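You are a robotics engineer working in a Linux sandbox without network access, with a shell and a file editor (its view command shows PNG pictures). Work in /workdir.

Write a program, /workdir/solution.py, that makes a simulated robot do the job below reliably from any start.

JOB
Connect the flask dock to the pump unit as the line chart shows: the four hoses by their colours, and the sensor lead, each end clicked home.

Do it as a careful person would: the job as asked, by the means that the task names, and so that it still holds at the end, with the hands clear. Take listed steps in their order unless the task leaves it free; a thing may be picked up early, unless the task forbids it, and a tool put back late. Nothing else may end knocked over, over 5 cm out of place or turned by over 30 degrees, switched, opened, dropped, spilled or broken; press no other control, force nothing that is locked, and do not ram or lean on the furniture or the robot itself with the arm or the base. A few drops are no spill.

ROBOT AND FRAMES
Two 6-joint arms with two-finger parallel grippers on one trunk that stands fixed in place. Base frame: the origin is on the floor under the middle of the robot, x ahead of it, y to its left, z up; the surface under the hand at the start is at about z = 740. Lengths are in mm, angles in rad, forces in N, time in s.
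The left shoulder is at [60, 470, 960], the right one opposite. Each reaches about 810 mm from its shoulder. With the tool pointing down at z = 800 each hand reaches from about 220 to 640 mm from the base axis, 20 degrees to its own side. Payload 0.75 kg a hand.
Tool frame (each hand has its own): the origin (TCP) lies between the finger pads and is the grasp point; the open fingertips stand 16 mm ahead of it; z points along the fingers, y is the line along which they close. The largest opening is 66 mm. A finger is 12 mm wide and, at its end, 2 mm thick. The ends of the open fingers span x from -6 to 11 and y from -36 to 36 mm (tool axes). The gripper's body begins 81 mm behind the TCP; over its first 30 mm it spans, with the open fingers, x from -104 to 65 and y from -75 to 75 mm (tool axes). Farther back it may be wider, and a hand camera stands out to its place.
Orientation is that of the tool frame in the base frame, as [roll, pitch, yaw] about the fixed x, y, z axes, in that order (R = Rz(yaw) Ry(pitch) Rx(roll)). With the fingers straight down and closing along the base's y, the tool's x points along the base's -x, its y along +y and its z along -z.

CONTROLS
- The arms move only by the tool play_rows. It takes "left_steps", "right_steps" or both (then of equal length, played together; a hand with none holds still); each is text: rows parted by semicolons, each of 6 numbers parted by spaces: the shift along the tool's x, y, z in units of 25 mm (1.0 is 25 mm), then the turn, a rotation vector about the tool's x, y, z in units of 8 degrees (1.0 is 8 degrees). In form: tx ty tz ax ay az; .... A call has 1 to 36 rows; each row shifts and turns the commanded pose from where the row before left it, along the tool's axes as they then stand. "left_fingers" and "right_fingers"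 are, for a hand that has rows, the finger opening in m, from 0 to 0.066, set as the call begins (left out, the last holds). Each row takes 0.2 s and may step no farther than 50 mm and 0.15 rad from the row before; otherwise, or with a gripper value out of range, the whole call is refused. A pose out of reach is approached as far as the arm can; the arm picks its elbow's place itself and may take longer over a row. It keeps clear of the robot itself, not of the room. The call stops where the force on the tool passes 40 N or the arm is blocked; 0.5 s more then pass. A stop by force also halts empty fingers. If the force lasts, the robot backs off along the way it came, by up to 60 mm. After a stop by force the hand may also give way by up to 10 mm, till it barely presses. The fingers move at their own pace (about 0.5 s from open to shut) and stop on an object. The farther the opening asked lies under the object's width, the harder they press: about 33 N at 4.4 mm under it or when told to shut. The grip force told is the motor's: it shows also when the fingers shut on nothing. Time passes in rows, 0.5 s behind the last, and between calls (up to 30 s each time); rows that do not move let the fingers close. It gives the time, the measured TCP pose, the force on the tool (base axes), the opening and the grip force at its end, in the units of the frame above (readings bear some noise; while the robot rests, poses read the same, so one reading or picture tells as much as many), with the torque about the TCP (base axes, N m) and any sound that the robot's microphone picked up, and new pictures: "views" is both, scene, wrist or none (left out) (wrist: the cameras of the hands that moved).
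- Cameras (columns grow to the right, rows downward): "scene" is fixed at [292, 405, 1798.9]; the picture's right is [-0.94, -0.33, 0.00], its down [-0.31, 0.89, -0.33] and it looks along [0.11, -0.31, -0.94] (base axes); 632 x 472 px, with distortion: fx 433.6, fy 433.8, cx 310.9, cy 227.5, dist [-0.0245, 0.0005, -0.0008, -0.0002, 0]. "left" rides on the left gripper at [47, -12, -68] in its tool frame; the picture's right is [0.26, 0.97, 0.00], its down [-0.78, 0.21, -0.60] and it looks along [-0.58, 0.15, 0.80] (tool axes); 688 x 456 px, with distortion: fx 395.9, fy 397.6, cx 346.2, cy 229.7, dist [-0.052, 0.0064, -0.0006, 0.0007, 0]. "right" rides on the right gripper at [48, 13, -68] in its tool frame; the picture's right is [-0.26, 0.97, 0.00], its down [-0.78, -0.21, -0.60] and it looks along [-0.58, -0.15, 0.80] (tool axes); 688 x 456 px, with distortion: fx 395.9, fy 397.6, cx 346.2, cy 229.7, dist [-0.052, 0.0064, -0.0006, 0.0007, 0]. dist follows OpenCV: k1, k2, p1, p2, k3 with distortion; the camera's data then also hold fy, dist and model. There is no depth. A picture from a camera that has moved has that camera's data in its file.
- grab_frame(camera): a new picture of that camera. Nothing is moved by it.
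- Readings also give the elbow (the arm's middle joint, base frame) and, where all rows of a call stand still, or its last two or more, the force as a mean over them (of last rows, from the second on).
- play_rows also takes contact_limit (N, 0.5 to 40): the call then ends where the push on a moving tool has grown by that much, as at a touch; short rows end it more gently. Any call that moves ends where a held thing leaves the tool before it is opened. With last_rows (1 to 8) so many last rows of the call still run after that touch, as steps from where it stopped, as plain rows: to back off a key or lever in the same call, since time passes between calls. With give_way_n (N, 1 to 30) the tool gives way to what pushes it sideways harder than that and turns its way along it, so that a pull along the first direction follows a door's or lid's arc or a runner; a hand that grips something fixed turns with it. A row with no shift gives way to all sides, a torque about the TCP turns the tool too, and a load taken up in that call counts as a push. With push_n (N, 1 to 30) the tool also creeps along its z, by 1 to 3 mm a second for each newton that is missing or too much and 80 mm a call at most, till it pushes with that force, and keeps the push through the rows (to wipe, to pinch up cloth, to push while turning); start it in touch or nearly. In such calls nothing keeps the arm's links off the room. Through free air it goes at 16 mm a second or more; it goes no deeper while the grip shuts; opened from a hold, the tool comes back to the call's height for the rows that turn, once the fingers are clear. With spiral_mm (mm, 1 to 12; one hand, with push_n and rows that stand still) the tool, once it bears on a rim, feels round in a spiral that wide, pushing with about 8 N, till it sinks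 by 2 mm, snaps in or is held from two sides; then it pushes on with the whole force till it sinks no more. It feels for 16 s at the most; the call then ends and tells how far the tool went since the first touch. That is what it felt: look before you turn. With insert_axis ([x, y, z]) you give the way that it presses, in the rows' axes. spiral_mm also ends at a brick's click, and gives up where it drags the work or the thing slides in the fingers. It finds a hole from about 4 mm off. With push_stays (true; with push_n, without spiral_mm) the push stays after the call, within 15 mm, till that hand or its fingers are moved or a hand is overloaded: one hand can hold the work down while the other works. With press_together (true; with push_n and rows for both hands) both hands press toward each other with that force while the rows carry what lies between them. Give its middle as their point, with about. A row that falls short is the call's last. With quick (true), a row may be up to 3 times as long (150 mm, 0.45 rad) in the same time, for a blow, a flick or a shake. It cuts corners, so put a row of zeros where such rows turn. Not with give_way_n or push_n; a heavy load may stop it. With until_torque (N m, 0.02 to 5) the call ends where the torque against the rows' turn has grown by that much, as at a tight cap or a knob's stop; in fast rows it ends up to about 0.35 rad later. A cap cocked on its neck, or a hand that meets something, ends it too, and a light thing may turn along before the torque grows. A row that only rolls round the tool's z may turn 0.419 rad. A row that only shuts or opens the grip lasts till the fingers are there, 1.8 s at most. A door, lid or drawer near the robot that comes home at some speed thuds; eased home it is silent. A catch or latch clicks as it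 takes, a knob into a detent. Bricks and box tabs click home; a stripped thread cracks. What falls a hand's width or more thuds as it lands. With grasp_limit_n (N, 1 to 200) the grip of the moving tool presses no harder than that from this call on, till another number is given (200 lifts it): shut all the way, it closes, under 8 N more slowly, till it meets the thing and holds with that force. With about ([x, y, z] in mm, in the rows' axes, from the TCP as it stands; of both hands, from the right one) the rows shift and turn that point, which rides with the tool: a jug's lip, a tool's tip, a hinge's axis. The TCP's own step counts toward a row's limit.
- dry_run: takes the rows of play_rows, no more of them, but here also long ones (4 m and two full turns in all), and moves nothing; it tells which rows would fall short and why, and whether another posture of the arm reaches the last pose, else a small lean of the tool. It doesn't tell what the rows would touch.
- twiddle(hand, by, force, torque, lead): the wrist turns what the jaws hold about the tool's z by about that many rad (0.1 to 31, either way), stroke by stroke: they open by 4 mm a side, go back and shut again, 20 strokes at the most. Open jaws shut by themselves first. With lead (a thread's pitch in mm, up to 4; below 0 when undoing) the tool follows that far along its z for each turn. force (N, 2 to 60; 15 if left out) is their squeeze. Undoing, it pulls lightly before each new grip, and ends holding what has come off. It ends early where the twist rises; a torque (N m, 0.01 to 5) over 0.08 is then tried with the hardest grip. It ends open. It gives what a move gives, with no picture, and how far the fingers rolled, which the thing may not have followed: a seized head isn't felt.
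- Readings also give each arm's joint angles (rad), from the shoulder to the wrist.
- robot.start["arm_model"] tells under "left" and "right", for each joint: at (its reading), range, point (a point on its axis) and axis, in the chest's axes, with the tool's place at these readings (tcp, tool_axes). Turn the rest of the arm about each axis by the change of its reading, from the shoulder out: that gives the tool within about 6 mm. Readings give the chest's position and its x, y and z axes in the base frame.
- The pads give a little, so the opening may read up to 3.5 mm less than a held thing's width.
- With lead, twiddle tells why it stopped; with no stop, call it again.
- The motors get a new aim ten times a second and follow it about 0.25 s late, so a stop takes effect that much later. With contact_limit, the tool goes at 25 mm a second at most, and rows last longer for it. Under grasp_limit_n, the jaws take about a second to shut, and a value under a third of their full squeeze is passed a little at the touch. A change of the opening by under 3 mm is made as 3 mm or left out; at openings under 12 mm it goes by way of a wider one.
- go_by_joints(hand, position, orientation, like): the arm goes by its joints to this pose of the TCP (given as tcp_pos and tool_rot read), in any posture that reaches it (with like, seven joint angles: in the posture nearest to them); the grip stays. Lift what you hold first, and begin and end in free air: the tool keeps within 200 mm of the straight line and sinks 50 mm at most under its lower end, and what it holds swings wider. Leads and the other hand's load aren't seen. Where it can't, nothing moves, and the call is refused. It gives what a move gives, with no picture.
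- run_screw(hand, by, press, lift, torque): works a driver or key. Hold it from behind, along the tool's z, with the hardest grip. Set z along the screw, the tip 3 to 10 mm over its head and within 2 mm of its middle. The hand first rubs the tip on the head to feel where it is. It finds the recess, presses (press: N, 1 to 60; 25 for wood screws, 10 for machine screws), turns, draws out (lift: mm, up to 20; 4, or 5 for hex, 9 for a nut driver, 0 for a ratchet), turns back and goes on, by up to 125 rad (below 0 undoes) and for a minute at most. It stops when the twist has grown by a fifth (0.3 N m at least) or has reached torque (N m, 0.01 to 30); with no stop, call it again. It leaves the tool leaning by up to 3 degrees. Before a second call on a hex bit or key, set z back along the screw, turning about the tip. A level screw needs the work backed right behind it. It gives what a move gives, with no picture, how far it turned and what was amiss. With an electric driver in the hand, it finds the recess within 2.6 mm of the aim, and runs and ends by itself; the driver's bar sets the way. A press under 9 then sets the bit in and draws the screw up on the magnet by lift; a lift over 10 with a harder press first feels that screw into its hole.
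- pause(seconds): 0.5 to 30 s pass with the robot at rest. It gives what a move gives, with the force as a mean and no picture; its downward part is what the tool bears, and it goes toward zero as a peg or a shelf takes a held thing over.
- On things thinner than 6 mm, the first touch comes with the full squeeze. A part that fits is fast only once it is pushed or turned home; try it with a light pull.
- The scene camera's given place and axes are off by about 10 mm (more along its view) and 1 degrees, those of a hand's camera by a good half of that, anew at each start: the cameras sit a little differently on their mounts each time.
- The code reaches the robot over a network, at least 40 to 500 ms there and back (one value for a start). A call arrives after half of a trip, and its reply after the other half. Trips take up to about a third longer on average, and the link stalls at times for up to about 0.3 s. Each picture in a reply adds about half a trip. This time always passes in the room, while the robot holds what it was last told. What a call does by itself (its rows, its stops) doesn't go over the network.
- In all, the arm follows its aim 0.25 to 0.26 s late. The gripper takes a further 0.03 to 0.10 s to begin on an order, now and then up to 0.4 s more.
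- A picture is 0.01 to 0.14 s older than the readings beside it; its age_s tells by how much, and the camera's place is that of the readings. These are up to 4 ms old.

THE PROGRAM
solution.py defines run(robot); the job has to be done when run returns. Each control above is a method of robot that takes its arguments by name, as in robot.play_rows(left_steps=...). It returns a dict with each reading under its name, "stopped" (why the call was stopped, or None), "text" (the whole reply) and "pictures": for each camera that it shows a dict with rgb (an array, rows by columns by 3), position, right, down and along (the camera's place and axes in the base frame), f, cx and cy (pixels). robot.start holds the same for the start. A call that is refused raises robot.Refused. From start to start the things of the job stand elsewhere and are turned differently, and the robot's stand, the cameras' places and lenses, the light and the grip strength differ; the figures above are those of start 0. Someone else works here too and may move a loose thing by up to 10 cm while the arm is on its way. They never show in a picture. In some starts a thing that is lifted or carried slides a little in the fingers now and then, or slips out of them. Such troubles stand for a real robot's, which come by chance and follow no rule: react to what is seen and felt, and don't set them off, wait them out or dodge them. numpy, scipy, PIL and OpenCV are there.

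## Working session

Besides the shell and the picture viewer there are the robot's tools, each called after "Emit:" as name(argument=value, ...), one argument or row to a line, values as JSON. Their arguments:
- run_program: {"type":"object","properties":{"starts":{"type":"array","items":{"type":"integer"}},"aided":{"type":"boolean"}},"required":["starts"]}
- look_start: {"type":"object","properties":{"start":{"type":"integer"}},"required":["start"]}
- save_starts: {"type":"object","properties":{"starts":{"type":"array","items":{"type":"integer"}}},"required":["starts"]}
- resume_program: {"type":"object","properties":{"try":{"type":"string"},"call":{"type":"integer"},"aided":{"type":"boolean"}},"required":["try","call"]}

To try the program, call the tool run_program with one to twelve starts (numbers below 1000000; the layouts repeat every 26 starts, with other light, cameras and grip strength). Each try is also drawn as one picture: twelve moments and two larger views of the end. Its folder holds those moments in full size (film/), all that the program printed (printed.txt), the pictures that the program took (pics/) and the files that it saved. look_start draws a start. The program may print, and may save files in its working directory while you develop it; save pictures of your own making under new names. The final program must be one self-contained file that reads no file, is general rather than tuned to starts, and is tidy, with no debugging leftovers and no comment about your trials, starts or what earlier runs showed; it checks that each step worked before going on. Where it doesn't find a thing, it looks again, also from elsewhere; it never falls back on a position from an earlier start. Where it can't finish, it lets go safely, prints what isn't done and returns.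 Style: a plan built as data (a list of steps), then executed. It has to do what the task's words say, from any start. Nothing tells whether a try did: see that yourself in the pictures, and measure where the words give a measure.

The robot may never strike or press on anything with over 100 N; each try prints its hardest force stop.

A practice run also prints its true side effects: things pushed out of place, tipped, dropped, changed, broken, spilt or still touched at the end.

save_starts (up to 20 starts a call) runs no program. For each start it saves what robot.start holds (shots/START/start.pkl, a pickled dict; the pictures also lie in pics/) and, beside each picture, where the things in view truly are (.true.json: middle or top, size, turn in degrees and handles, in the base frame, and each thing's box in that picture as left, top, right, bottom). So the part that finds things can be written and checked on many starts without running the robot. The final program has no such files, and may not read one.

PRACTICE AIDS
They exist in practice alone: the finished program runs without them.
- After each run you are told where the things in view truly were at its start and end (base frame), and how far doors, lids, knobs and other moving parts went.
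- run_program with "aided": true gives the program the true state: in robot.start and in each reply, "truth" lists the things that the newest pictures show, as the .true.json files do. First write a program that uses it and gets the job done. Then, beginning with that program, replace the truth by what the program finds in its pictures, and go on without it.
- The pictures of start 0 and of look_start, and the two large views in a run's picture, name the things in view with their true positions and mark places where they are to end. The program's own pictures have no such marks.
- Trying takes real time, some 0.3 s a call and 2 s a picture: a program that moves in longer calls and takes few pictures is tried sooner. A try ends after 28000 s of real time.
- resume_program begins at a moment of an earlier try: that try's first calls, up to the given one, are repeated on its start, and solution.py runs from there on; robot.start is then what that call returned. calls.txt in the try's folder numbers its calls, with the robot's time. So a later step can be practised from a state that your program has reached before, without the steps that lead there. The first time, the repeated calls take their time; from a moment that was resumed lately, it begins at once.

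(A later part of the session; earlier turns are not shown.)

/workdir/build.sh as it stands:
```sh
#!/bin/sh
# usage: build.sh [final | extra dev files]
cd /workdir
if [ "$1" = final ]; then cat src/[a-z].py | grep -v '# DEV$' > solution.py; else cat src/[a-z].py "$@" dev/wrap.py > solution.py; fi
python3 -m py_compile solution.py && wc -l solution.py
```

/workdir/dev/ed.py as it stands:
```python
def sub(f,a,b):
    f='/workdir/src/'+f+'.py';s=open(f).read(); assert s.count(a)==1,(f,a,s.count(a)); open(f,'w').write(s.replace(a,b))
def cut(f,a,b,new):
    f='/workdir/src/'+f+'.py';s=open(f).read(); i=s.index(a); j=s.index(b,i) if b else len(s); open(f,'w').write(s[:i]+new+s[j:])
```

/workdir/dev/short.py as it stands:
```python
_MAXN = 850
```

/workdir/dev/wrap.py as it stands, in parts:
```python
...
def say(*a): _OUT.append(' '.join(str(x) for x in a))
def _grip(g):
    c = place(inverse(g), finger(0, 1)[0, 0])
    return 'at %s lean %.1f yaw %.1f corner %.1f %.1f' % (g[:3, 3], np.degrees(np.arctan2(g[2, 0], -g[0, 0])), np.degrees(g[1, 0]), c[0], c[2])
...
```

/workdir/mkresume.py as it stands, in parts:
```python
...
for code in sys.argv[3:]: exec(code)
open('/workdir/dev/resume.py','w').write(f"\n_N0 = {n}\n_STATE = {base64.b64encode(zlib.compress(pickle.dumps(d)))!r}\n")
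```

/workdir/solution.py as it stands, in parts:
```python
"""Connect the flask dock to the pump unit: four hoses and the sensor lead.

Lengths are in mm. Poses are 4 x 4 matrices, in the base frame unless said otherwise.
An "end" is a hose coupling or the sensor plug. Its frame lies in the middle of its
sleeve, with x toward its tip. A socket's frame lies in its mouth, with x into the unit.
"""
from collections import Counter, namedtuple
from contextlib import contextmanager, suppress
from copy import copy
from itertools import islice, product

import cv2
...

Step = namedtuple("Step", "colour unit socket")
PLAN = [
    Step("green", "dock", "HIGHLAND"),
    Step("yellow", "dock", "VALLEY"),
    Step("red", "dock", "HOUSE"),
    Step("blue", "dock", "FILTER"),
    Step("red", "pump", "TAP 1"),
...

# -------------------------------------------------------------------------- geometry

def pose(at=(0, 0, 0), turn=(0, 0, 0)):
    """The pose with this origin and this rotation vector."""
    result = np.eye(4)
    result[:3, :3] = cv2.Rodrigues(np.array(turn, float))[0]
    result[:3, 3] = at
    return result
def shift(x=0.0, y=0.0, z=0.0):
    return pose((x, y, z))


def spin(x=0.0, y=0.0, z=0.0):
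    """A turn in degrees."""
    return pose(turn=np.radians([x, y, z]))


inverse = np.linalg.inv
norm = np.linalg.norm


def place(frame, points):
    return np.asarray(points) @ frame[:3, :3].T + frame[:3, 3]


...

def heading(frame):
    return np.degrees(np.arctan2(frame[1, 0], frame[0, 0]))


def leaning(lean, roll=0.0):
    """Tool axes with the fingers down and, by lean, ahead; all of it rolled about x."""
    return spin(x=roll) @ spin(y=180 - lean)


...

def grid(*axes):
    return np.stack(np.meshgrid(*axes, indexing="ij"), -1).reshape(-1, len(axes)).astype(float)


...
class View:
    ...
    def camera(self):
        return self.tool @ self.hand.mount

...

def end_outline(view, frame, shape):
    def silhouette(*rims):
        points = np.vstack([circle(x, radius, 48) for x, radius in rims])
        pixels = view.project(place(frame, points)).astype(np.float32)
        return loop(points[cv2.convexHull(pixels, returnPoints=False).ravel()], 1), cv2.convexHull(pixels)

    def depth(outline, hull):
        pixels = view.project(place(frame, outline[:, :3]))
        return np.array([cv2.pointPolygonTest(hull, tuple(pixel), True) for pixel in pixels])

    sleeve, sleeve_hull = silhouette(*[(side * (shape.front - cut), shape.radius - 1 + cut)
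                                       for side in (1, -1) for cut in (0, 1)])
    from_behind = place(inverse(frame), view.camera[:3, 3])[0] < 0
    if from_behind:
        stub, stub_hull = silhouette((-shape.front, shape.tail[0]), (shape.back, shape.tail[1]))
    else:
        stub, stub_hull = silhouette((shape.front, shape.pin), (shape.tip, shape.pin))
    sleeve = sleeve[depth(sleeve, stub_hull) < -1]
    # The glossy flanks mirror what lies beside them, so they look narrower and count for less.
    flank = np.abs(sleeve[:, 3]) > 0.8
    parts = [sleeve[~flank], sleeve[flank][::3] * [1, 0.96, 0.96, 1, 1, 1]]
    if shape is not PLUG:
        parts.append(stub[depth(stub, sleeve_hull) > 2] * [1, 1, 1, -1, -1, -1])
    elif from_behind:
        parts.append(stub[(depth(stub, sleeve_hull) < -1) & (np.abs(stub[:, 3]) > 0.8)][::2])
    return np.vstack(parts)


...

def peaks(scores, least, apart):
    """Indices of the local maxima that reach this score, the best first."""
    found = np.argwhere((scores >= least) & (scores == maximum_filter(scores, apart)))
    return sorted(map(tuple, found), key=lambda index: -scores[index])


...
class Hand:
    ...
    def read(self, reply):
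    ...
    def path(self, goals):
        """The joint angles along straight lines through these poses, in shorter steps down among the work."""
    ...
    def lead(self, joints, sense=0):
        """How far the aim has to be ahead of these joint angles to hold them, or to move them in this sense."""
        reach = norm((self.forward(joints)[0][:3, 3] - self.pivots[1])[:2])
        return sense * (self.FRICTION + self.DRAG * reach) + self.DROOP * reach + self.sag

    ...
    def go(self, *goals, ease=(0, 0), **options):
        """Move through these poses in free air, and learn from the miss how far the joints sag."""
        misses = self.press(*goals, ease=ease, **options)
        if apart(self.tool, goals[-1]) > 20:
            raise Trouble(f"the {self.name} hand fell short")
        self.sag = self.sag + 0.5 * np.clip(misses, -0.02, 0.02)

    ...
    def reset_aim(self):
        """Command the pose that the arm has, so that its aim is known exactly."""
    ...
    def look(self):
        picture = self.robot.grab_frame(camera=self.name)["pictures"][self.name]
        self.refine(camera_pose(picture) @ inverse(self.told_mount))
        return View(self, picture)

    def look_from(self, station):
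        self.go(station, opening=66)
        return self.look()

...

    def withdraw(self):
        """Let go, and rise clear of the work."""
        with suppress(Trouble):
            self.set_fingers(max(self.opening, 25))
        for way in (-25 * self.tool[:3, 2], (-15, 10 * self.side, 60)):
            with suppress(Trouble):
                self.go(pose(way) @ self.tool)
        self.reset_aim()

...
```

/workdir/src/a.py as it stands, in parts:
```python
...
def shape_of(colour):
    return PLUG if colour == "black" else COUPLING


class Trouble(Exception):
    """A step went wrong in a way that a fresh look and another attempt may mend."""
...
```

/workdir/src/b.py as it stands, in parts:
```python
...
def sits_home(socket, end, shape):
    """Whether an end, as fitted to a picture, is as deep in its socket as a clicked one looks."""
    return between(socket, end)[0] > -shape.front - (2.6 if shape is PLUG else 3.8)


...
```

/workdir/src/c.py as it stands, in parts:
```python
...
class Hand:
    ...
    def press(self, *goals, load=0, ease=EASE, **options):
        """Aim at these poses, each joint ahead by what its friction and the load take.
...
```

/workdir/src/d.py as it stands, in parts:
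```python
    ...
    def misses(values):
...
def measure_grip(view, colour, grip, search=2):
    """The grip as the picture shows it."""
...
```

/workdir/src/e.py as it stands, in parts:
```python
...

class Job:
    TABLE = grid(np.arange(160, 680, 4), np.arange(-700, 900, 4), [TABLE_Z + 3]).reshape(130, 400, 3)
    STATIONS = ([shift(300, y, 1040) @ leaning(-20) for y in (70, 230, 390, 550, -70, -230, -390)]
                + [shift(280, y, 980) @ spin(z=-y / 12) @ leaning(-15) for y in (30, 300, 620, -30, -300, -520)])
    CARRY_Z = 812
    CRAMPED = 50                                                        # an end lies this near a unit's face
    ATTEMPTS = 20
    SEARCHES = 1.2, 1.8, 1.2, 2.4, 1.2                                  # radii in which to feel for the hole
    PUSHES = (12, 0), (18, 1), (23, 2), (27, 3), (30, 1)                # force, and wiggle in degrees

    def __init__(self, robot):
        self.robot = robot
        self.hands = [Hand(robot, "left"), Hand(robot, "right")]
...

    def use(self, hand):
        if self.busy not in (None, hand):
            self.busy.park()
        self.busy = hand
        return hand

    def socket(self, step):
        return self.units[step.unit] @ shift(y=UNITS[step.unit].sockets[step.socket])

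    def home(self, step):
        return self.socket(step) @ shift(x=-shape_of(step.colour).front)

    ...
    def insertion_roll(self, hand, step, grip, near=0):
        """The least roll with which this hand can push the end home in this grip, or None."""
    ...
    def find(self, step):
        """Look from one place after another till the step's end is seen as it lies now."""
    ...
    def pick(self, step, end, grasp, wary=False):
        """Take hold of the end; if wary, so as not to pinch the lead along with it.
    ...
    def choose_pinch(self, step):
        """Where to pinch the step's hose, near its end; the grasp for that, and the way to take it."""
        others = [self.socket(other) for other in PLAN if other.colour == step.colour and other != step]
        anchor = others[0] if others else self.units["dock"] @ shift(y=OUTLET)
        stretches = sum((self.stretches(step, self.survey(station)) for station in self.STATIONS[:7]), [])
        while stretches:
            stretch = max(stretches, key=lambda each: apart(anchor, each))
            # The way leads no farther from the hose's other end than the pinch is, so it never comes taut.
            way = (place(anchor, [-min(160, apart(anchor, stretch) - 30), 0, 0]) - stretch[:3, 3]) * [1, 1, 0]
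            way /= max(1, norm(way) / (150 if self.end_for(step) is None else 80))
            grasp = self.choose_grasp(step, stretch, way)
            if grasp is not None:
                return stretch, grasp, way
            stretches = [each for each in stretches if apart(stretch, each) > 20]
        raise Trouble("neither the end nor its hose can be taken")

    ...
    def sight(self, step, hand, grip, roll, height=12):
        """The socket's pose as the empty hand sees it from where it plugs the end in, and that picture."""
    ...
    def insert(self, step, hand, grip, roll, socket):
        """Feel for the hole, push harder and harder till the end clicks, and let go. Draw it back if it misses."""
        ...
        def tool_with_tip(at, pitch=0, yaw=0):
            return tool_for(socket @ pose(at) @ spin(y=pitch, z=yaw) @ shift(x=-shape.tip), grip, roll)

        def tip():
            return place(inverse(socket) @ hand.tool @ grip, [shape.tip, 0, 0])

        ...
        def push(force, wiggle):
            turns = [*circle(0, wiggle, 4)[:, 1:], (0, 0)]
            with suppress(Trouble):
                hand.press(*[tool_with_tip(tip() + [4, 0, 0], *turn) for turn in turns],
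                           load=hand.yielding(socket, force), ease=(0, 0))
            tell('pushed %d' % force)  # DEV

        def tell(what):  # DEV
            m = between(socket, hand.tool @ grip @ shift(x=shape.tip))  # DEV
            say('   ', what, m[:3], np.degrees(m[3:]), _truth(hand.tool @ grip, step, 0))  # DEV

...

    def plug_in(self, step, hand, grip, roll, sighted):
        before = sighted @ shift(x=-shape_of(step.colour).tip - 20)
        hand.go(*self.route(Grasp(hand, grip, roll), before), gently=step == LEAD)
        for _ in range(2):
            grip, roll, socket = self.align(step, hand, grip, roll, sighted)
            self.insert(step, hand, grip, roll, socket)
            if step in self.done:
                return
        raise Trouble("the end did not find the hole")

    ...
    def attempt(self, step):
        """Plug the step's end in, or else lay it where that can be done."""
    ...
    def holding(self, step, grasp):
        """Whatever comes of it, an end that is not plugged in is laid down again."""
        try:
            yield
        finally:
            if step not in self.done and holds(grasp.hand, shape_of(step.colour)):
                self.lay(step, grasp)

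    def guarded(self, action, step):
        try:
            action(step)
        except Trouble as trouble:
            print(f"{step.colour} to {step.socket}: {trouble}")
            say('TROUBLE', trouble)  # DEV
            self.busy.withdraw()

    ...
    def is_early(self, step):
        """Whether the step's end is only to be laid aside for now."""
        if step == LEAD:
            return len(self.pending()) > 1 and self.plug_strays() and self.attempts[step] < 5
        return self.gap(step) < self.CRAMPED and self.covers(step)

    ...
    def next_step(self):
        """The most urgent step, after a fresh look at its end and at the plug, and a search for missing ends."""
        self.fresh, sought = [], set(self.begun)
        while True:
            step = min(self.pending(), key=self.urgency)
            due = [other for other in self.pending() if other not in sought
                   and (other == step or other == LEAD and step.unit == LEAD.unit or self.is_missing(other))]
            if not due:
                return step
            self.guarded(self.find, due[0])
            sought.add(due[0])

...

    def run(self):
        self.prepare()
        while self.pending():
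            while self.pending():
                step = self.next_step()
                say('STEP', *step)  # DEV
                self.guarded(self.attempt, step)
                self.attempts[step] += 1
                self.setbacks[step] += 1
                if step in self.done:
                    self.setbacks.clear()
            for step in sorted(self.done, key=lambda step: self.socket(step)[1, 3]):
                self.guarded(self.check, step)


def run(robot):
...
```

```bash
cd /workdir && rm -rf src_old5 && cp -r src src_old5 && python3 - <<'E'
import sys;sys.path.insert(0,'dev')
from ed import *
cut('a','"""Connect the flask','from collections','''"""Connect the flask dock to the pump unit: four hoses and the sensor lead.

PLAN lists which end goes into which socket. The hands' cameras find the units and the loose
ends. For each step a hand takes the end, lines it up by sight and pushes till it clicks; an end
that it can't take in a fit grip is first laid somewhere better. At last every socket is inspected.

Lengths are in mm. Poses are 4 x 4 matrices, in the base frame unless said otherwise.
An "end" is a hose coupling or the sensor plug. Its frame lies in the middle of its
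sleeve, with x toward its tip. A socket's frame lies in its mouth, with x into the unit.
"""
''')
sub('a','''Step = namedtuple("Step", "colour unit socket")
''','''# What the line chart shows. The hoses' ends go in whichever order suits how they lie, and then the lead.
Step = namedtuple("Step", "colour unit socket")
''')
sub('a','''def heading(frame):
    return np.degrees(np.arctan2(frame[1, 0], frame[0, 0]))


''','''def heading(frame): return np.degrees(np.arctan2(frame[1, 0], frame[0, 0]))  # DEV
''')
sub('a','''inverse = np.linalg.inv
norm = np.linalg.norm


def place(frame, points):
''','''def place(frame, points):
    """Where points that are given in this frame lie outside it."""
''')
sub('a','''geometry

def pose(''','''geometry

inverse = np.linalg.inv
norm = np.linalg.norm


def pose(''')
sub('a','''def grid(*axes):
''','''def grid(*axes):
    """All points with these coordinates."""
''')
sub('b','''def peaks(scores, least, apart):''','''def peaks(scores, least, spacing):''')
sub('b','''maximum_filter(scores, apart)''','''maximum_filter(scores, spacing)''')
sub('b','''def end_outline(view, frame, shape):
''','''def end_outline(view, frame, shape):
    """The outline of an end's sleeve, and of its tail or its pin, whichever faces the camera."""
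''')
cut('c','''    def look_from(''','''    def withdraw(''','''    def travel(self, goal):
        """Take the open hand to a pose above the work, anew if it does not get there."""
        for _ in range(3):
            with suppress(Trouble):
                self.go(goal, opening=66)
                return
            self.reset_aim()

    def look_from(self, station):
        self.travel(station)
        return self.look()

    def park(self):
        self.travel(shift(300, self.side * 400, 1050) @ leaning(-20))

''')
sub('e','self.guarded(self.find, due[0])','self.find(due[0])')
sub('e','''class Job:
''','''class Job:
    """Carries out the plan, and keeps track of what is done and of what lies where."""

''')
sub('e','''    STATIONS = ([shift(300, y, 1040) @ leaning(-20) for y in (70, 230, 390, 550, -70, -230, -390)]
                + [shift(280, y, 980) @ spin(z=-y / 12) @ leaning(-15) for y in (30, 300, 620, -30, -300, -520)])
''','''    OVERVIEW = [shift(300, y, 1040) @ leaning(-20) for y in (70, 230, 390, 550, -70, -230, -390)]
    STATIONS = OVERVIEW + [shift(280, y, 980) @ spin(z=-y / 12) @ leaning(-15) for y in (30, 300, 620, -30, -300, -520)]
''')
s=open('src/e.py').read().replace('self.STATIONS[:7]','self.OVERVIEW');open('src/e.py','w').write(s)
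sub('e','''    def use(self, hand):
''','''    def use(self, hand):
        """Make way for this hand."""
''')
sub('e','''    def guarded(self, action, step):
''','''    def guarded(self, action, step):
        """Do something for a step; if it goes wrong, say so and get the hand clear."""
''')
sub('e','''    def plug_in(self, step, hand, grip, roll, sighted):
''','''    def plug_in(self, step, hand, grip, roll, sighted):
        """Carry the held end to the sighted socket and click it home."""
''')
sub('e','''    def run(self):
''','''    def run(self):
        """Work through the plan, inspect the outcome, and mend what does not sit home."""
''')
E
./build.sh final; awk 'length>120{print FILENAME": "FNR}' solution.py; python3 -m pyflakes solution.py 2>&1 | head; python3 - <<'E'
import ast,re,collections
src=open('/workdir/solution.py').read();t=ast.parse(src)
names=collections.Counter(re.findall(r'[A-Za-z_]\w*',src))
for n in ast.walk(t):
    if isinstance(n,(ast.FunctionDef,ast.ClassDef)) and names[n.name]<2: print('unused def',n.name)
    if isinstance(n,ast.Name) and isinstance(n.ctx,ast.Store) and names[n.id]<2: print('unused name',n.id)
    if isinstance(n,ast.Attribute) and isinstance(n.ctx,ast.Store) and names[n.attr]<2: print('unused attr',n.attr)
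    if isinstance(n,ast.alias) and names[n.asname or n.name]<2: print('unused import',n.name)
    if isinstance(n,ast.FunctionDef):
        loads={x.id for x in ast.walk(n) if isinstance(x,ast.Name) and isinstance(x.ctx,ast.Load)}
        for x in ast.walk(n):
            if isinstance(x,ast.Name) and isinstance(x.ctx,ast.Store) and x.id not in loads and x.id!='_': print('unused local',n.name,x.id)
        for a in n.args.args:
            if a.arg not in loads: print('unused arg',n.name,a.arg)
        if n.end_lineno-n.lineno>32: print('long',n.name,n.end_lineno-n.lineno)
E
sed -n '/# ---- plugging in/,/def holding/p' solution.py
```

```text
1381 solution.py
python3.13: No module named pyflakes
long insert 44
unused local attempt roll
    # ---- plugging in

    def measure_socket(self, view, step, guess, leeway, search, end=None):
        """The socket's pose in a picture, in which an end may stand before it; None if it is not made out."""
        unit = UNITS[step.unit]
        outline = face_outline(unit) - [0, unit.sockets[step.socket], 0, 0, 0, 0]
        solids = [] if end is None else end_solids(end, shape_of(step.colour))
        for other in self.done:
            solids += end_solids(guess @ inverse(self.socket(step)) @ self.home(other), shape_of(other.colour))[::2]
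        field, mask = view.field("brass"), view.unhidden(solids) * view.clear_of_others("yellow")
        start = best_offset(view, field, mask, guess, outline, grid(*[span(half, 1.5) for half in search]))
        socket, hits = fit(view, field, mask, outline, start, leeway, guess)
        return socket if hits.sum() > 20 and hits.mean() > 0.4 else None

    def sight(self, step, hand, grip, roll, height=12):
        """The socket's pose as the empty hand sees it from where it plugs the end in, and that picture."""
        station = tool_for(self.socket(step) @ shift(x=-62, z=height), grip, roll)
        above = shift(x=-40, z=72 - height) @ station
        self.use(hand).go(above, station, opening=66)
        view = hand.look()
        hand.go(above)
        socket = self.measure_socket(view, step, self.socket(step), [15, 15, 15, 2, 2, 2], (15, 15, 15))
        if socket is None:
            raise Trouble("the socket is not to be made out")
        return socket, view

    def align(self, step, hand, grip, roll, sighted):
        """Bring the tip right before the socket's mouth; return the grip, the roll and the socket's pose."""
        shape, socket = shape_of(step.colour), sighted
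        for _ in range(5):
            view = hand.look()
            grip = measure_grip(view, step.colour, grip)
            roll = self.insertion_roll(hand, step, grip, roll)
            if roll is None:
                raise Trouble("the end has slid in the fingers")
            seen = self.measure_socket(view, step, sighted, [0.02, 1, 1, 0.01, 0.01, 0.01], (0, 3, 3), hand.tool @ grip)
            socket = socket if seen is None else seen
            miss = between(socket, hand.tool @ grip @ shift(x=shape.tip))
            if miss[0] > -6 and norm(miss[1:3]) < 1.2 and norm(miss[4:]) < np.radians(1.5):
                break
            hand.settle(tool_for(socket @ shift(x=-shape.tip - 4), grip, roll), 1.2)
        return grip, roll, socket

    def insert(self, step, hand, grip, roll, socket):
        """Feel for the hole, push harder and harder till the end clicks, and let go. Draw it back if it misses."""
        shape = shape_of(step.colour)

        def tool_with_tip(at, pitch=0, yaw=0):
            return tool_for(socket @ pose(at) @ spin(y=pitch, z=yaw) @ shift(x=-shape.tip), grip, roll)

        def tip():
            return place(inverse(socket) @ hand.tool @ grip, [shape.tip, 0, 0])

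        def search(radius):
            depth = max(tip()[0], 0) + 2
            points = [*circle(depth, radius, 8), (depth, 0, 0)]
            hand.press(*map(tool_with_tip, points), load=hand.yielding(socket, 4))

        def push(force, wiggle):
            turns = [*circle(0, wiggle, 4)[:, 1:], (0, 0)]
            with suppress(Trouble):
                hand.press(*[tool_with_tip(tip() + [4, 0, 0], *turn) for turn in turns],
                           load=hand.yielding(socket, force), ease=(0, 0))


        self.begun.add(step)
        self.fumbles[step] = 0
        if tip()[0] < 0:
            hand.press(tool_with_tip((0, 0, 0)), tool_with_tip((6, 0, 0)))
        searches, pushes = list(self.SEARCHES), list(self.PUSHES)
        while pushes and (searches or tip()[0] >= 3) and "snap" not in hand.heard and not hand.stopped:
            if tip()[0] < 3:
                search(searches.pop(0))
            if tip()[0] >= 3 or norm(tip()[1:]) < 2:
                push(*pushes.pop(0))
        clicked = "snap" in hand.heard
        if clicked:
            self.done.append(step)
            push(20, 0)
        elif tip()[0] < 6:
            hand.press(tool_with_tip((-20, 0, 0)))
            return
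        hand.press(tool_with_tip(tip() - [1.5, 0, 0]))
        hand.set_fingers(loose(shape))
        hand.go(tool_for(socket @ shift(x=-shape.front - 3), grip, roll, 25),
                tool_for(socket @ shift(x=-70), grip, roll, 90))
        if not clicked:
            raise Trouble("the end sticks in its socket without a click")

    def plug_in(self, step, hand, grip, roll, sighted):
        """Carry the held end to the sighted socket and click it home."""
        before = sighted @ shift(x=-shape_of(step.colour).tip - 20)
        hand.go(*self.route(Grasp(hand, grip, roll), before), gently=step == LEAD)
        for _ in range(2):
            grip, roll, socket = self.align(step, hand, grip, roll, sighted)
            self.insert(step, hand, grip, roll, socket)
            if step in self.done:
                return
        raise Trouble("the end did not find the hole")

    # ---- the steps of the plan

    def inspect(self, step):
        """Look at a socket. Return a grasp for an end in it, the socket's pose, and the end's or None."""
        shape = shape_of(step.colour)
        grip = grip_for(shape, LEAN)
        grasps = [Grasp(hand, grip, self.insertion_roll(hand, step, grip)) for hand in self.hands]
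        grasps = [grasp for grasp in grasps if grasp.roll is not None]
        if not grasps:
            raise Trouble("neither hand can get at the socket")
        grasp = min(grasps, key=lambda grasp: abs(grasp.roll) + 5 * (grasp.hand is not self.busy))
        socket, view = self.sight(step, *grasp, height=35)
        offsets = grid(np.arange(-16, 1), [0], [0])
        end, support = fit_end(view, step.colour, socket @ shift(x=-shape.front), [6, 0.2, 0.2, 0.01, 4, 4],
                               view.unhidden(), offsets)
        return grasp, socket, end if support > 0.55 else None

    def check(self, step):
        """Strike a step off the done ones unless its end is seen to sit home."""
        _, socket, end = self.inspect(step)
        if end is None or not sits_home(socket, end, shape_of(step.colour)):
            self.done.remove(step)
            raise Trouble("the end does not sit home")

    def push_further(self, step):
        """If the end sticks in its socket, take it there and push it home. Returns whether it stuck there."""
        grasp, socket, end = self.inspect(step)
        if end is None:
            return False
        if sits_home(socket, end, shape_of(step.colour)) and self.setbacks[step]:
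            self.done.append(step)      # it has been pushed in vain, as it can go no further
            return True
        hand, grip, roll = grasp
        with self.holding(step, self.pick(step, end, grasp)[1]):
            self.insert(step, hand, measure_grip(hand.look(), step.colour, grip, 4), roll, socket)
        return True

    def attempt(self, step):
        """Plug the step's end in, or else lay it where that can be done."""
        if step in self.begun:
            if self.push_further(step):
                return
            self.find(step)
        end = self.end_for(step)
        grasp = None if end is None or self.fumbles[step] > 1 else self.choose_grasp(step, end)
        if grasp is None:
            self.tug(step)
            return
        hand, grip, roll = grasp
        second = None if self.is_early(step) else self.insertion_roll(hand, step, grip)
        socket = None if second is None else self.sight(step, hand, grip, second)[0]
        wary = step != LEAD and self.attempts[step] < 2 and not self.fumbles[step]
        self.fumbles[step] += 1
        end, grasp = self.pick(step, end, grasp, wary)
        with self.holding(step, grasp):
            hand.go(tool_for(end, grasp.grip, grasp.roll, 30))
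            grip = measure_grip(hand.look(), step.colour, grasp.grip, 4)
            second = self.insertion_roll(hand, step, grip)
            if socket is not None and second is not None:
                self.plug_in(step, hand, grip, second, socket)

    @contextmanager
    def holding(self, step, grasp):
```

```bash
cd /workdir && grep -h -A1 -E "^[0-9]+ push.*passed its limit" runs/03[2678]_*/out.txt | grep pushed | cut -c1-40; grep -h -B1 "pushed 20" runs/03[78]_*/out.txt | grep push/ | sed -E 's/.*F \[ *(-?[0-9]+).*/\1/' | sort -n | awk '{a[NR]=$1} END{print a[1],a[int(NR/10)],a[int(NR/2)],a[int(NR*.9)],a[NR]}'; python3 - <<'E'
import sys;sys.path.insert(0,'/workdir/dev')
from ed import *
sub('e','''        """Feel for the hole, push harder and harder till the end clicks, and let go. Draw it back if it misses."""''',
'''        """Feel for the hole, push harder and harder till the end clicks, and let go; draw it back if it misses.
        Returns whether the end is left in the socket."""''')
sub('e','''            tell('pushed %d' % force)  # DEV

''','''            tell('pushed %d' % force)  # DEV
''')
sub('e','''            push(20, 0)
''','''            push(16, 0)
''')
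sub('e','''            hand.press(tool_with_tip((-20, 0, 0)))
            return
''','''            hand.press(tool_with_tip((-20, 0, 0)))
            return False
''')
sub('e','''        if not clicked:
            raise Trouble("the end sticks in its socket without a click")
''','''        return True
''')
sub('e','''        clicked = "snap" in hand.heard
        if clicked:
''','''        if "snap" in hand.heard:
''')
sub('e','''            self.insert(step, hand, grip, roll, socket)
            if step in self.done:
                return
''','''            if self.insert(step, hand, grip, roll, socket):
                return
''')
cut('e','''        if sits_home(socket, end, shape_of(step.colour)) and self.setbacks''','''    def attempt(''','''        hand, grip, roll = grasp
        with self.holding(step, self.pick(step, end, grasp)[1]):
            stays = self.insert(step, hand, measure_grip(hand.look(), step.colour, grip, 4), roll, socket)
        if stays and step not in self.done and sits_home(socket, end, shape_of(step.colour)):
            self.done.append(step)      # it goes no further, so it had clicked already
        return True

''')
sub('e','''        hand, grip, roll = grasp
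        say('   grasp', hand.name, 'roll', roll, _grip(grip))  # DEV
        second = None if self.is_early(step) else self.insertion_roll(hand, step, grip)
        socket = None if second is None else self.sight(step, hand, grip, second)[0]
''','''        hand = grasp.hand
        say('   grasp', hand.name, 'roll', grasp.roll, _grip(grasp.grip))  # DEV
        roll = None if self.is_early(step) else self.insertion_roll(hand, step, grasp.grip)
        socket = None if roll is None else self.sight(step, hand, grasp.grip, roll)[0]
''')
sub('e','''            second = self.insertion_roll(hand, step, grip)
            say('   insertion roll', second)  # DEV
            if socket is not None and second is not None:
                self.plug_in(step, hand, grip, second, socket)
''','''            roll = self.insertion_roll(hand, step, grip)
            say('   insertion roll', roll)  # DEV
            if socket is not None and roll is not None:
                self.plug_in(step, hand, grip, roll, socket)
''')
E
./build.sh dev/short.py
```

```text
    pushed 20 [17.2  0.1 -2.1] [5.4 0.3 
    pushed 20 [17.   0.3 -1.7] [17.4  0.
    pushed 20 [18.3  0.1 -2.2] [ 0.6  0.
    pushed 20 [23.2  0.1  0.5] [ 0.6  0.
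    pushed 20 [19.4  0.3 -2.4] [ 0.5  0.
-38 -34 -31 -28 -3
1475 solution.py
```

Emit:
run_program(
  starts=[500011,611113,722230,833351,944459,155563,266677,377783,488899,999983,31337,173],
  aided=true,
)

```text
start 500011: the program ran to its end; ended at 928 s after 468 calls; force stops 0; side effects: none; picture: runs/039_start500011/film.png
truly, at the start (base frame, mm): red hose middle [446.0, 258.0, 747.0]; hose coupling middle [437.0, 551.0, 748.0], turned 3.0 degrees; hose coupling middle [372.0, -17.0, 749.0], turned -164.0 degrees; green hose middle [242.0, 200.0, 743.0]; hose coupling middle [224.0, 497.0, 748.0], turned -174.0 degrees; hose coupling middle [259.0, -96.0, 748.0], turned -9.0 degrees; blue hose middle [406.0, 235.0, 745.0]; hose coupling middle [369.0, 528.0, 748.0], turned 178.0 degrees; hose coupling middle [483.0, -50.0, 748.0], turned 12.0 degrees; yellow hose middle [417.0, 40.0, 744.0]; hose coupling middle [463.0, 328.0, 749.0], turned 173.0 degrees; hose coupling middle [415.0, -256.0, 748.0], turned -2.0 degrees; sensor lead middle [450.0, 19.0, 745.0]; sensor plug middle [470.0, -214.0, 747.0], turned -176.0 degrees
truly, at the end (base frame, mm): red hose middle [358.0, 245.0, 759.0]; hose coupling middle [499.0, 355.0, 785.0], turned 65.0 degrees; hose coupling middle [498.0, 95.0, 785.0], turned 91.0 degrees; green hose middle [351.0, 136.0, 761.0]; hose coupling middle [499.0, 245.0, 785.0], turned -89.0 degrees; hose coupling middle [499.0, 40.0, 785.0], turned -92.0 degrees; blue hose middle [388.0, 196.0, 764.0]; hose coupling middle [499.0, 410.0, 785.0], turned -76.0 degrees; hose coupling middle [499.0, -15.0, 785.0], turned -120.0 degrees; yellow hose middle [373.0, 117.0, 760.0]; hose coupling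 middle [499.0, 300.0, 785.0], turned 88.0 degrees; hose coupling middle [499.0, -70.0, 785.0], turned -115.0 degrees; sensor lead middle [422.0, 37.0, 762.0]; sensor plug middle [496.0, -128.0, 785.0], turned 93.0 degrees; hot tag middle [490.0, -650.0, 765.0], turned -96.0 degrees

start 611113: the program ran to its end; ended at 941 s after 469 calls; force stops 0; side effects: none; picture: runs/039_start611113/film.png
truly, at the start (base frame, mm): red hose middle [471.0, 36.0, 743.0]; hose coupling middle [443.0, 332.0, 748.0], turned 4.0 degrees; hose coupling middle [492.0, -259.0, 748.0], turned 0.0 degrees; green hose middle [302.0, 248.0, 743.0]; hose coupling middle [281.0, 544.0, 748.0], turned -174.0 degrees; hose coupling middle [324.0, -49.0, 748.0], turned -8.0 degrees; blue hose middle [422.0, 166.0, 743.0]; hose coupling middle [384.0, 460.0, 748.0], turned -170.0 degrees; hose coupling middle [407.0, -127.0, 751.0], turned 8.0 degrees; yellow hose middle [332.0, 93.0, 743.0]; hose coupling middle [328.0, 390.0, 748.0], turned -176.0 degrees; hose coupling middle [336.0, -204.0, 748.0], turned -1.0 degrees; sensor lead middle [412.0, -4.0, 744.0]; sensor plug middle [414.0, -232.0, 747.0], turned -174.0 degrees; line chart middle [757.0, 105.0, 918.0], turned -90.0 degrees
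truly, at the end (base frame, mm): red hose middle [354.0, 182.0, 759.0]; hose coupling middle [499.0, 305.0, 785.0], turned -87.0 degrees; hose coupling middle [499.0, 45.0, 785.0], turned -91.0 degrees; green hose middle [351.0, 89.0, 762.0]; hose coupling middle [499.0, 195.0, 785.0], turned -89.0 degrees; hose coupling middle [499.0, -10.0, 785.0], turned -91.0 degrees; blue hose middle [389.0, 148.0, 760.0]; hose coupling middle [499.0, 360.0, 785.0], turned -90.0 degrees; hose coupling middle [499.0, -65.0, 785.0], turned 98.0 degrees; yellow hose middle [372.0, 66.0, 762.0]; hose coupling middle [499.0, 250.0, 785.0], turned -85.0 degrees; hose coupling middle [499.0, -120.0, 785.0], turned 107.0 degrees; sensor lead middle [423.0, -6.0, 765.0]; sensor plug middle [496.0, -178.0, 784.0], turned 102.0 degrees

start 722230: the program ran to its end; ended at 954 s after 519 calls; force stops 0; side effects: none; picture: runs/039_start722230/film.png
truly, at the start (base frame, mm): red hose middle [476.0, 67.0, 743.0]; hose coupling middle [466.0, 364.0, 748.0], turned 1.0 degrees; hose coupling middle [485.0, -230.0, 748.0], turned -1.0 degrees; green hose middle [316.0, 208.0, 743.0]; hose coupling middle [345.0, 501.0, 748.0], turned -174.0 degrees; hose coupling middle [274.0, -82.0, 748.0], turned -178.0 degrees; blue hose middle [406.0, 182.0, 745.0]; hose coupling middle [450.0, 476.0, 748.0], turned -9.0 degrees; hose coupling middle [327.0, -102.0, 749.0], turned 169.0 degrees; yellow hose middle [349.0, 16.0, 746.0]; hose coupling middle [242.0, 289.0, 749.0], turned 13.0 degrees; hose coupling middle [392.0, -275.0, 750.0], turned -128.0 degrees; sensor lead middle [452.0, -12.0, 744.0]; sensor plug middle [447.0, -242.0, 747.0], turned -178.0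 degrees
truly, at the end (base frame, mm): red hose middle [354.0, 184.0, 759.0]; hose coupling middle [499.0, 305.0, 785.0], turned -88.0 degrees; hose coupling middle [499.0, 45.0, 784.0], turned -91.0 degrees; green hose middle [350.0, 87.0, 762.0]; hose coupling middle [499.0, 195.0, 785.0], turned -89.0 degrees; hose coupling middle [499.0, -10.0, 785.0], turned -91.0 degrees; blue hose middle [390.0, 148.0, 760.0]; hose coupling middle [499.0, 360.0, 785.0], turned 89.0 degrees; hose coupling middle [499.0, -65.0, 785.0], turned 90.0 degrees; yellow hose middle [377.0, 60.0, 764.0]; hose coupling middle [499.0, 250.0, 785.0], turned 93.0 degrees; hose coupling middle [499.0, -120.0, 785.0], turned 89.0 degrees; sensor lead middle [425.0, -5.0, 768.0]; sensor plug middle [496.0, -178.0, 785.0], turned 94.0 degrees
green to TAP 2: the end has slid in the fingers

start 833351: the program ran to its end; ended at 747 s after 410 calls; force stops 0; side effects: none; picture: runs/039_start833351/film.png
truly, at the start (base frame, mm): red hose middle [518.0, 52.0, 743.0]; hose coupling middle [492.0, 348.0, 748.0], turned 4.0 degrees; hose coupling middle [543.0, -244.0, 748.0], turned 2.0 degrees; green hose middle [288.0, 85.0, 743.0]; hose coupling middle [309.0, 382.0, 748.0], turned 178.0 degrees; hose coupling middle [267.0, -211.0, 748.0], turned -16.0 degrees; blue hose middle [372.0, 14.0, 745.0]; hose coupling middle [440.0, 301.0, 748.0], turned -21.0 degrees; hose coupling middle [354.0, -281.0, 748.0], turned -178.0 degrees; yellow hose middle [393.0, 71.0, 743.0]; hose coupling middle [367.0, 367.0, 748.0], turned -167.0 degrees; hose coupling middle [419.0, -225.0, 748.0], turned 2.0 degrees; sensor lead middle [501.0, -33.0, 744.0]; sensor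 plug middle [504.0, -268.0, 747.0], turned -174.0 degrees
truly, at the end (base frame, mm): red hose middle [498.0, 222.0, 758.0]; hose coupling middle [549.0, 305.0, 785.0], turned -90.0 degrees; hose coupling middle [549.0, 45.0, 785.0], turned -91.0 degrees; green hose middle [401.0, 95.0, 760.0]; hose coupling middle [549.0, 195.0, 785.0], turned 85.0 degrees; hose coupling middle [549.0, -10.0, 785.0], turned -88.0 degrees; blue hose middle [440.0, 146.0, 758.0]; hose coupling middle [549.0, 360.0, 785.0], turned 80.0 degrees; hose coupling middle [549.0, -65.0, 785.0], turned 90.0 degrees; yellow hose middle [423.0, 67.0, 760.0]; hose coupling middle [549.0, 250.0, 785.0], turned -20.0 degrees; hose coupling middle [549.0, -120.0, 785.0], turned -111.0 degrees; sensor lead middle [475.0, -7.0, 763.0]; sensor plug middle [546.0, -178.0, 785.0], turned 95.0 degrees

start 944459: the program ran to its end; ended at 1063 s after 475 calls; force stops 0; side effects: none; picture: runs/039_start944459/film.png
truly, at the start (base frame, mm): red hose middle [471.0, 36.0, 743.0]; hose coupling middle [443.0, 331.0, 748.0], turned 4.0 degrees; hose coupling middle [492.0, -260.0, 748.0], turned 0.0 degrees; green hose middle [302.0, 247.0, 743.0]; hose coupling middle [281.0, 544.0, 748.0], turned -174.0 degrees; hose coupling middle [324.0, -49.0, 748.0], turned -8.0 degrees; blue hose middle [422.0, 166.0, 743.0]; hose coupling middle [384.0, 460.0, 748.0], turned -170.0 degrees; hose coupling middle [407.0, -128.0, 751.0], turned 8.0 degrees; yellow hose middle [332.0, 93.0, 743.0]; hose coupling middle [328.0, 390.0, 748.0], turned -176.0 degrees; hose coupling middle [336.0, -204.0, 748.0], turned -1.0 degrees; sensor lead middle [412.0, -4.0, 744.0]; sensor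 plug middle [414.0, -232.0, 747.0], turned -174.0 degrees; line chart middle [757.0, 105.0, 918.0], turned -90.0 degrees
truly, at the end (base frame, mm): red hose middle [354.0, 182.0, 759.0]; hose coupling middle [499.0, 305.0, 785.0], turned -88.0 degrees; hose coupling middle [499.0, 45.0, 785.0], turned -91.0 degrees; green hose middle [351.0, 88.0, 762.0]; hose coupling middle [499.0, 195.0, 785.0], turned -89.0 degrees; hose coupling middle [499.0, -10.0, 785.0], turned -91.0 degrees; blue hose middle [389.0, 148.0, 760.0]; hose coupling middle [499.0, 360.0, 785.0], turned -88.0 degrees; hose coupling middle [499.0, -65.0, 785.0], turned -165.0 degrees; yellow hose middle [372.0, 67.0, 762.0]; hose coupling middle [499.0, 250.0, 785.0], turned -79.0 degrees; hose coupling middle [499.0, -120.0, 785.0], turned 100.0 degrees; sensor lead middle [423.0, -7.0, 765.0]; sensor plug middle [496.0, -178.0, 784.0], turned 99.0 degrees

start 155563: the program ran to its end; ended at 883 s after 431 calls; force stops 0; side effects: none; picture: runs/039_start155563/film.png
truly, at the start (base frame, mm): red hose middle [446.0, 258.0, 747.0]; hose coupling middle [438.0, 551.0, 748.0], turned 3.0 degrees; hose coupling middle [372.0, -17.0, 749.0], turned -164.0 degrees; green hose middle [242.0, 200.0, 743.0]; hose coupling middle [225.0, 497.0, 748.0], turned -174.0 degrees; hose coupling middle [259.0, -96.0, 748.0], turned -9.0 degrees; blue hose middle [406.0, 235.0, 745.0]; hose coupling middle [369.0, 528.0, 748.0], turned 178.0 degrees; hose coupling middle [483.0, -50.0, 748.0], turned 12.0 degrees; yellow hose middle [417.0, 40.0, 744.0]; hose coupling middle [463.0, 328.0, 749.0], turned 173.0 degrees; hose coupling middle [415.0, -256.0, 748.0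], turned -2.0 degrees; sensor lead middle [450.0, 18.0, 745.0]; sensor plug middle [469.0, -215.0, 747.0], turned -176.0 degrees
truly, at the end (base frame, mm): red hose middle [358.0, 244.0, 759.0]; hose coupling middle [499.0, 355.0, 785.0], turned -71.0 degrees; hose coupling middle [499.0, 95.0, 785.0], turned 92.0 degrees; green hose middle [351.0, 136.0, 761.0]; hose coupling middle [499.0, 40.0, 785.0], turned -91.0 degrees; blue hose middle [388.0, 197.0, 764.0]; hose coupling middle [499.0, 410.0, 785.0], turned 69.0 degrees; hose coupling middle [499.0, -15.0, 785.0], turned 107.0 degrees; yellow hose middle [373.0, 116.0, 760.0]; hose coupling middle [499.0, 300.0, 785.0], turned 87.0 degrees; hose coupling middle [499.0, -70.0, 785.0], turned -103.0 degrees; sensor lead middle [422.0, 36.0, 762.0]; sensor plug middle [496.0, -128.0, 785.0], turned 104.0 degrees

start 266677: the program ran to its end; ended at 1023 s after 494 calls; force stops 1, the hardest at 40 N; side effects: none; picture: runs/039_start266677/film.png
truly, at the start (base frame, mm): red hose middle [400.0, 213.0, 743.0]; hose coupling middle [375.0, 509.0, 748.0], turned 4.0 degrees; hose coupling middle [425.0, -83.0, 748.0], turned 2.0 degrees; green hose middle [330.0, 30.0, 743.0]; hose coupling middle [322.0, 327.0, 748.0], turned -176.0 degrees; hose coupling middle [338.0, -267.0, 748.0], turned -11.0 degrees; blue hose middle [476.0, 70.0, 743.0]; hose coupling middle [451.0, 366.0, 748.0], turned -174.0 degrees; hose coupling middle [502.0, -226.0, 748.0], turned -167.0 degrees; yellow hose middle [257.0, 52.0, 743.0]; hose coupling middle [222.0, 347.0, 748.0], turned -170.0 degrees; hose coupling middle [292.0, -243.0, 748.0], turned 5.0 degrees; sensor lead middle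 [473.0, -56.0, 746.0]; sensor plug middle [456.0, -294.0, 747.0], turned 13.0 degrees; line chart middle [759.0, 78.0, 918.0], turned -92.0 degrees
truly, at the end (base frame, mm): red hose middle [354.0, 174.0, 760.0]; hose coupling middle [499.0, 305.0, 785.0], turned -88.0 degrees; hose coupling middle [499.0, 45.0, 785.0], turned -97.0 degrees; green hose middle [351.0, 88.0, 761.0]; hose coupling middle [499.0, 195.0, 785.0], turned 85.0 degrees; hose coupling middle [499.0, -10.0, 785.0], turned -93.0 degrees; blue hose middle [390.0, 147.0, 758.0]; hose coupling middle [499.0, 360.0, 785.0], turned 88.0 degrees; hose coupling middle [499.0, -65.0, 785.0], turned 91.0 degrees; yellow hose middle [371.0, 69.0, 766.0]; hose coupling middle [499.0, 250.0, 785.0], turned -49.0 degrees; hose coupling middle [499.0, -120.0, 785.0], turned -91.0 degrees; sensor lead middle [421.0, -15.0, 761.0]; sensor plug middle [496.0, -178.0, 785.0], turned 89.0 degrees

start 377783: the program ran to its end; ended at 1788 s after 837 calls; force stops 1, the hardest at 47 N; side effects: none; picture: runs/039_start377783/film.png
truly, at the start (base frame, mm): red hose middle [304.0, 16.0, 743.0]; hose coupling middle [332.0, 311.0, 748.0], turned -6.0 degrees; hose coupling middle [277.0, -280.0, 748.0], turned -8.0 degrees; green hose middle [274.0, 233.0, 743.0]; hose coupling middle [283.0, 529.0, 748.0], turned -179.0 degrees; hose coupling middle [265.0, -64.0, 748.0], turned -14.0 degrees; blue hose middle [439.0, 180.0, 745.0]; hose coupling middle [353.0, 463.0, 748.0], turned -158.0 degrees; hose coupling middle [484.0, -113.0, 748.0], turned 3.0 degrees; yellow hose middle [394.0, 149.0, 745.0]; hose coupling middle [429.0, 444.0, 748.0], turned -16.0 degrees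; hose coupling middle [377.0, -147.0, 748.0], turned 179.0 degrees; sensor lead middle [413.0, 14.0, 746.0]; sensor plug middle [438.0, -156.0, 747.0], turned -179.0 degrees
truly, at the end (base frame, mm): red hose middle [356.0, 156.0, 758.0]; hose coupling middle [499.0, 305.0, 785.0], turned -72.0 degrees; hose coupling middle [499.0, 45.0, 785.0], turned -93.0 degrees; green hose middle [350.0, 89.0, 762.0]; hose coupling middle [499.0, 195.0, 785.0], turned -89.0 degrees; hose coupling middle [499.0, -10.0, 785.0], turned -90.0 degrees; blue hose middle [395.0, 131.0, 759.0]; hose coupling middle [499.0, 359.0, 785.0], turned -88.0 degrees; hose coupling middle [499.0, -65.0, 785.0], turned -91.0 degrees; yellow hose middle [402.0, 94.0, 757.0]; hose coupling middle [499.0, 250.0, 785.0], turned -173.0 degrees; hose coupling middle [499.0, -120.0, 785.0], turned -92.0 degrees; sensor lead middle [443.0, -19.0, 764.0]; sensor plug middle [496.0, -178.0, 785.0], turned 91.0 degrees
blue to TAP 3: the end does not lie where it was seen
blue to TAP 3: the end does not lie where it was seen
blue to TAP 3: the right hand stopped in row 9 (right hand): the force on the tool changed by as much as was asked; the commanded pose now lies on the row's line, as far along as the tool got
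blue to TAP 3: the end does not lie where it was seen
blue to TAP 3: the end does not lie where it was seen
red to TAP 1: the left hand stopped in row 4 (left hand): the held thing left the tool; the commanded pose is now the measured one
blue to FILTER: the left hand stopped in row 8 (left hand): the held thing left the tool; the commanded pose is now the measured one

start 488899: the program ran to its end; ended at 1140 s after 580 calls; force stops 0; side effects: none; picture: runs/039_start488899/film.png
truly, at the start (base frame, mm): red hose middle [400.0, 213.0, 743.0]; hose coupling middle [375.0, 509.0, 748.0], turned 4.0 degrees; hose coupling middle [425.0, -83.0, 748.0], turned 2.0 degrees; green hose middle [330.0, 30.0, 743.0]; hose coupling middle [322.0, 327.0, 748.0], turned -176.0 degrees; hose coupling middle [338.0, -267.0, 748.0], turned -11.0 degrees; blue hose middle [476.0, 70.0, 743.0]; hose coupling middle [451.0, 366.0, 748.0], turned -174.0 degrees; hose coupling middle [502.0, -226.0, 748.0], turned -167.0 degrees; yellow hose middle [257.0, 52.0, 743.0]; hose coupling middle [222.0, 347.0, 748.0], turned -170.0 degrees; hose coupling middle [292.0, -243.0, 748.0], turned 5.0 degrees; sensor lead middle [473.0, -56.0, 746.0]; sensor plug middle [456.0, -294.0, 747.0], turned 13.0 degrees; line chart middle [759.0, 78.0, 918.0], turned -92.0 degrees
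truly, at the end (base frame, mm): red hose middle [361.0, 199.0, 758.0]; hose coupling middle [499.0, 305.0, 785.0], turned -90.0 degrees; green hose middle [351.0, 92.0, 761.0]; hose coupling middle [499.0, 195.0, 785.0], turned 2.0 degrees; blue hose middle [388.0, 147.0, 762.0]; hose coupling middle [499.0, 360.0, 785.0], turned 70.0 degrees; yellow hose middle [372.0, 67.0, 761.0]; hose coupling middle [499.0, 250.0, 785.0], turned -77.0 degrees; sensor lead middle [420.0, -13.0, 765.0]

start 999983: the program ran to its end; ended at 1047 s after 587 calls; force stops 0; side effects: none; picture: runs/039_start999983/film.png
truly, at the start (base frame, mm): red hose middle [491.0, 76.0, 745.0]; hose coupling middle [475.0, 372.0, 749.0], turned -22.0 degrees; hose coupling middle [491.0, -221.0, 748.0], turned -179.0 degrees; green hose middle [323.0, -24.0, 743.0]; hose coupling middle [275.0, 268.0, 748.0], turned -1.0 degrees; hose coupling middle [358.0, -317.0, 748.0], turned -4.0 degrees; blue hose middle [447.0, 94.0, 743.0]; hose coupling middle [512.0, 384.0, 748.0], turned 166.0 degrees; hose coupling middle [395.0, -198.0, 748.0], turned -13.0 degrees; yellow hose middle [356.0, 63.0, 745.0]; hose coupling middle [381.0, 347.0, 748.0], turned 15.0 degrees; hose coupling middle [227.0, -200.0, 748.0], turned 148.0 degrees; sensor lead middle [463.0, -109.0, 745.0]; sensor plug middle [423.0, -344.0, 747.0], turned -8.0 degrees; line chart middle [757.0, 92.0, 918.0], turned -89.0 degrees
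truly, at the end (base frame, mm): red hose middle [404.0, 51.0, 764.0]; hose coupling middle [499.0, 255.0, 785.0], turned -87.0 degrees; hose coupling middle [499.0, -5.0, 785.0], turned 91.0 degrees; green hose middle [365.0, 2.0, 760.0]; hose coupling middle [499.0, 145.0, 785.0], turned -88.0 degrees; hose coupling middle [499.0, -60.0, 785.0], turned -90.0 degrees; blue hose middle [390.0, 98.0, 758.0]; hose coupling middle [499.0, 310.0, 785.0], turned -79.0 degrees; hose coupling middle [499.0, -115.0, 785.0], turned -96.0 degrees; yellow hose middle [397.0, -12.0, 765.0]; hose coupling middle [499.0, 200.0, 785.0], turned 76.0 degrees; hose coupling middle [499.0, -170.0, 785.0], turned 91.0 degrees; sensor lead middle [423.0, -61.0, 763.0]; sensor plug middle [496.0, -227.0, 785.0], turned -92.0 degrees
black to SENSOR: the right hand fell short
black to SENSOR: the right hand fell short

start 31337: the program ran to its end; ended at 1497 s after 850 calls; force stops 0; side effects: none; picture: runs/039_start31337/film.png
truly, at the start (base frame, mm): red hose middle [395.0, -46.0, 743.0]; hose coupling middle [420.0, 250.0, 748.0], turned -4.0 degrees; hose coupling middle [342.0, -338.0, 748.0], turned -13.0 degrees; green hose middle [242.0, -15.0, 743.0]; hose coupling middle [223.0, 281.0, 748.0], turned -174.0 degrees; hose coupling middle [261.0, -312.0, 748.0], turned -8.0 degrees; blue hose middle [442.0, 61.0, 743.0]; hose coupling middle [471.0, 357.0, 748.0], turned 176.0 degrees; hose coupling middle [412.0, -234.0, 748.0], turned -171.0 degrees; yellow hose middle [286.0, 77.0, 743.0]; hose coupling middle [302.0, 374.0, 748.0], turned -180.0 degrees; hose coupling middle [272.0, -219.0, 748.0], turned -4.0 degrees; sensor lead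 middle [449.0, -74.0, 743.0]; sensor plug middle [427.0, -306.0, 747.0], turned -178.0 degrees; line chart middle [767.0, 25.0, 918.0], turned -90.0 degrees
truly, at the end (base frame, mm): red hose middle [355.0, 133.0, 760.0]; hose coupling middle [499.0, 255.0, 785.0], turned 89.0 degrees; green hose middle [242.0, -15.0, 743.0]; hose coupling middle [223.0, 281.0, 749.0], turned -176.0 degrees; hose coupling middle [261.0, -312.0, 749.0], turned 3.0 degrees; blue hose middle [244.0, 297.0, 704.0]; hose coupling middle [499.0, 310.0, 785.0], turned 99.0 degrees; yellow hose middle [259.0, 90.0, 743.0]; hose coupling middle [232.0, 386.0, 749.0], turned -170.0 degrees; hose coupling middle [272.0, -206.0, 749.0], turned -177.0 degrees; sensor lead middle [354.0, -9.0, 752.0]; sensor plug middle [305.0, -205.0, 747.0], turned -148.0 degrees
blue to TAP 3: there is no room to lay the end down
blue to TAP 3: there is no room to lay the end down
blue to TAP 3: neither the end nor its hose can be taken
blue to TAP 3: there is no room to lay the end down
blue to TAP 3: there is no room to lay the end down
blue to TAP 3: neither the end nor its hose can be taken
CUT OFF

start 173: the program ran to its end; ended at 1048 s after 500 calls; force stops 0; side effects: none; picture: runs/039_start173/film.png
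truly, at the start (base frame, mm): red hose middle [429.0, 194.0, 744.0]; hose coupling middle [444.0, 487.0, 748.0], turned 179.0 degrees; hose coupling middle [493.0, -91.0, 749.0], turned -9.0 degrees; green hose middle [310.0, 201.0, 743.0]; hose coupling middle [298.0, 497.0, 748.0], turned -175.0 degrees; hose coupling middle [323.0, -96.0, 748.0], turned -14.0 degrees; blue hose middle [371.0, 24.0, 743.0]; hose coupling middle [393.0, 320.0, 748.0], turned 177.0 degrees; hose coupling middle [349.0, -272.0, 748.0], turned -20.0 degrees; yellow hose middle [256.0, 49.0, 743.0]; hose coupling middle [226.0, 344.0, 748.0], turned -171.0 degrees; hose coupling middle [286.0, -247.0, 748.0], turned 4.0 degrees; sensor lead middle [453.0, -7.0, 743.0]; sensor plug middle [419.0, -228.0, 747.0], turned 177.0 degrees
truly, at the end (base frame, mm): red hose middle [354.0, 177.0, 759.0]; hose coupling middle [499.0, 305.0, 785.0], turned -84.0 degrees; hose coupling middle [499.0, 45.0, 785.0], turned 111.0 degrees; green hose middle [351.0, 89.0, 761.0]; hose coupling middle [499.0, 195.0, 785.0], turned -89.0 degrees; hose coupling middle [498.0, -10.0, 785.0], turned -116.0 degrees; blue hose middle [389.0, 148.0, 764.0]; hose coupling middle [499.0, 360.0, 785.0], turned 89.0 degrees; hose coupling middle [499.0, -65.0, 785.0], turned 93.0 degrees; yellow hose middle [371.0, 68.0, 768.0]; hose coupling middle [499.0, 250.0, 785.0], turned -80.0 degrees; hose coupling middle [499.0, -120.0, 785.0], turned -91.0 degrees; sensor lead middle [436.0, -5.0, 752.0]; sensor plug middle [496.0, -178.0, 785.0], turned -116.0 degrees
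blue to TAP 3: the end is not to be made out in the fingers
green to TAP 2: the end did not find the hole
```

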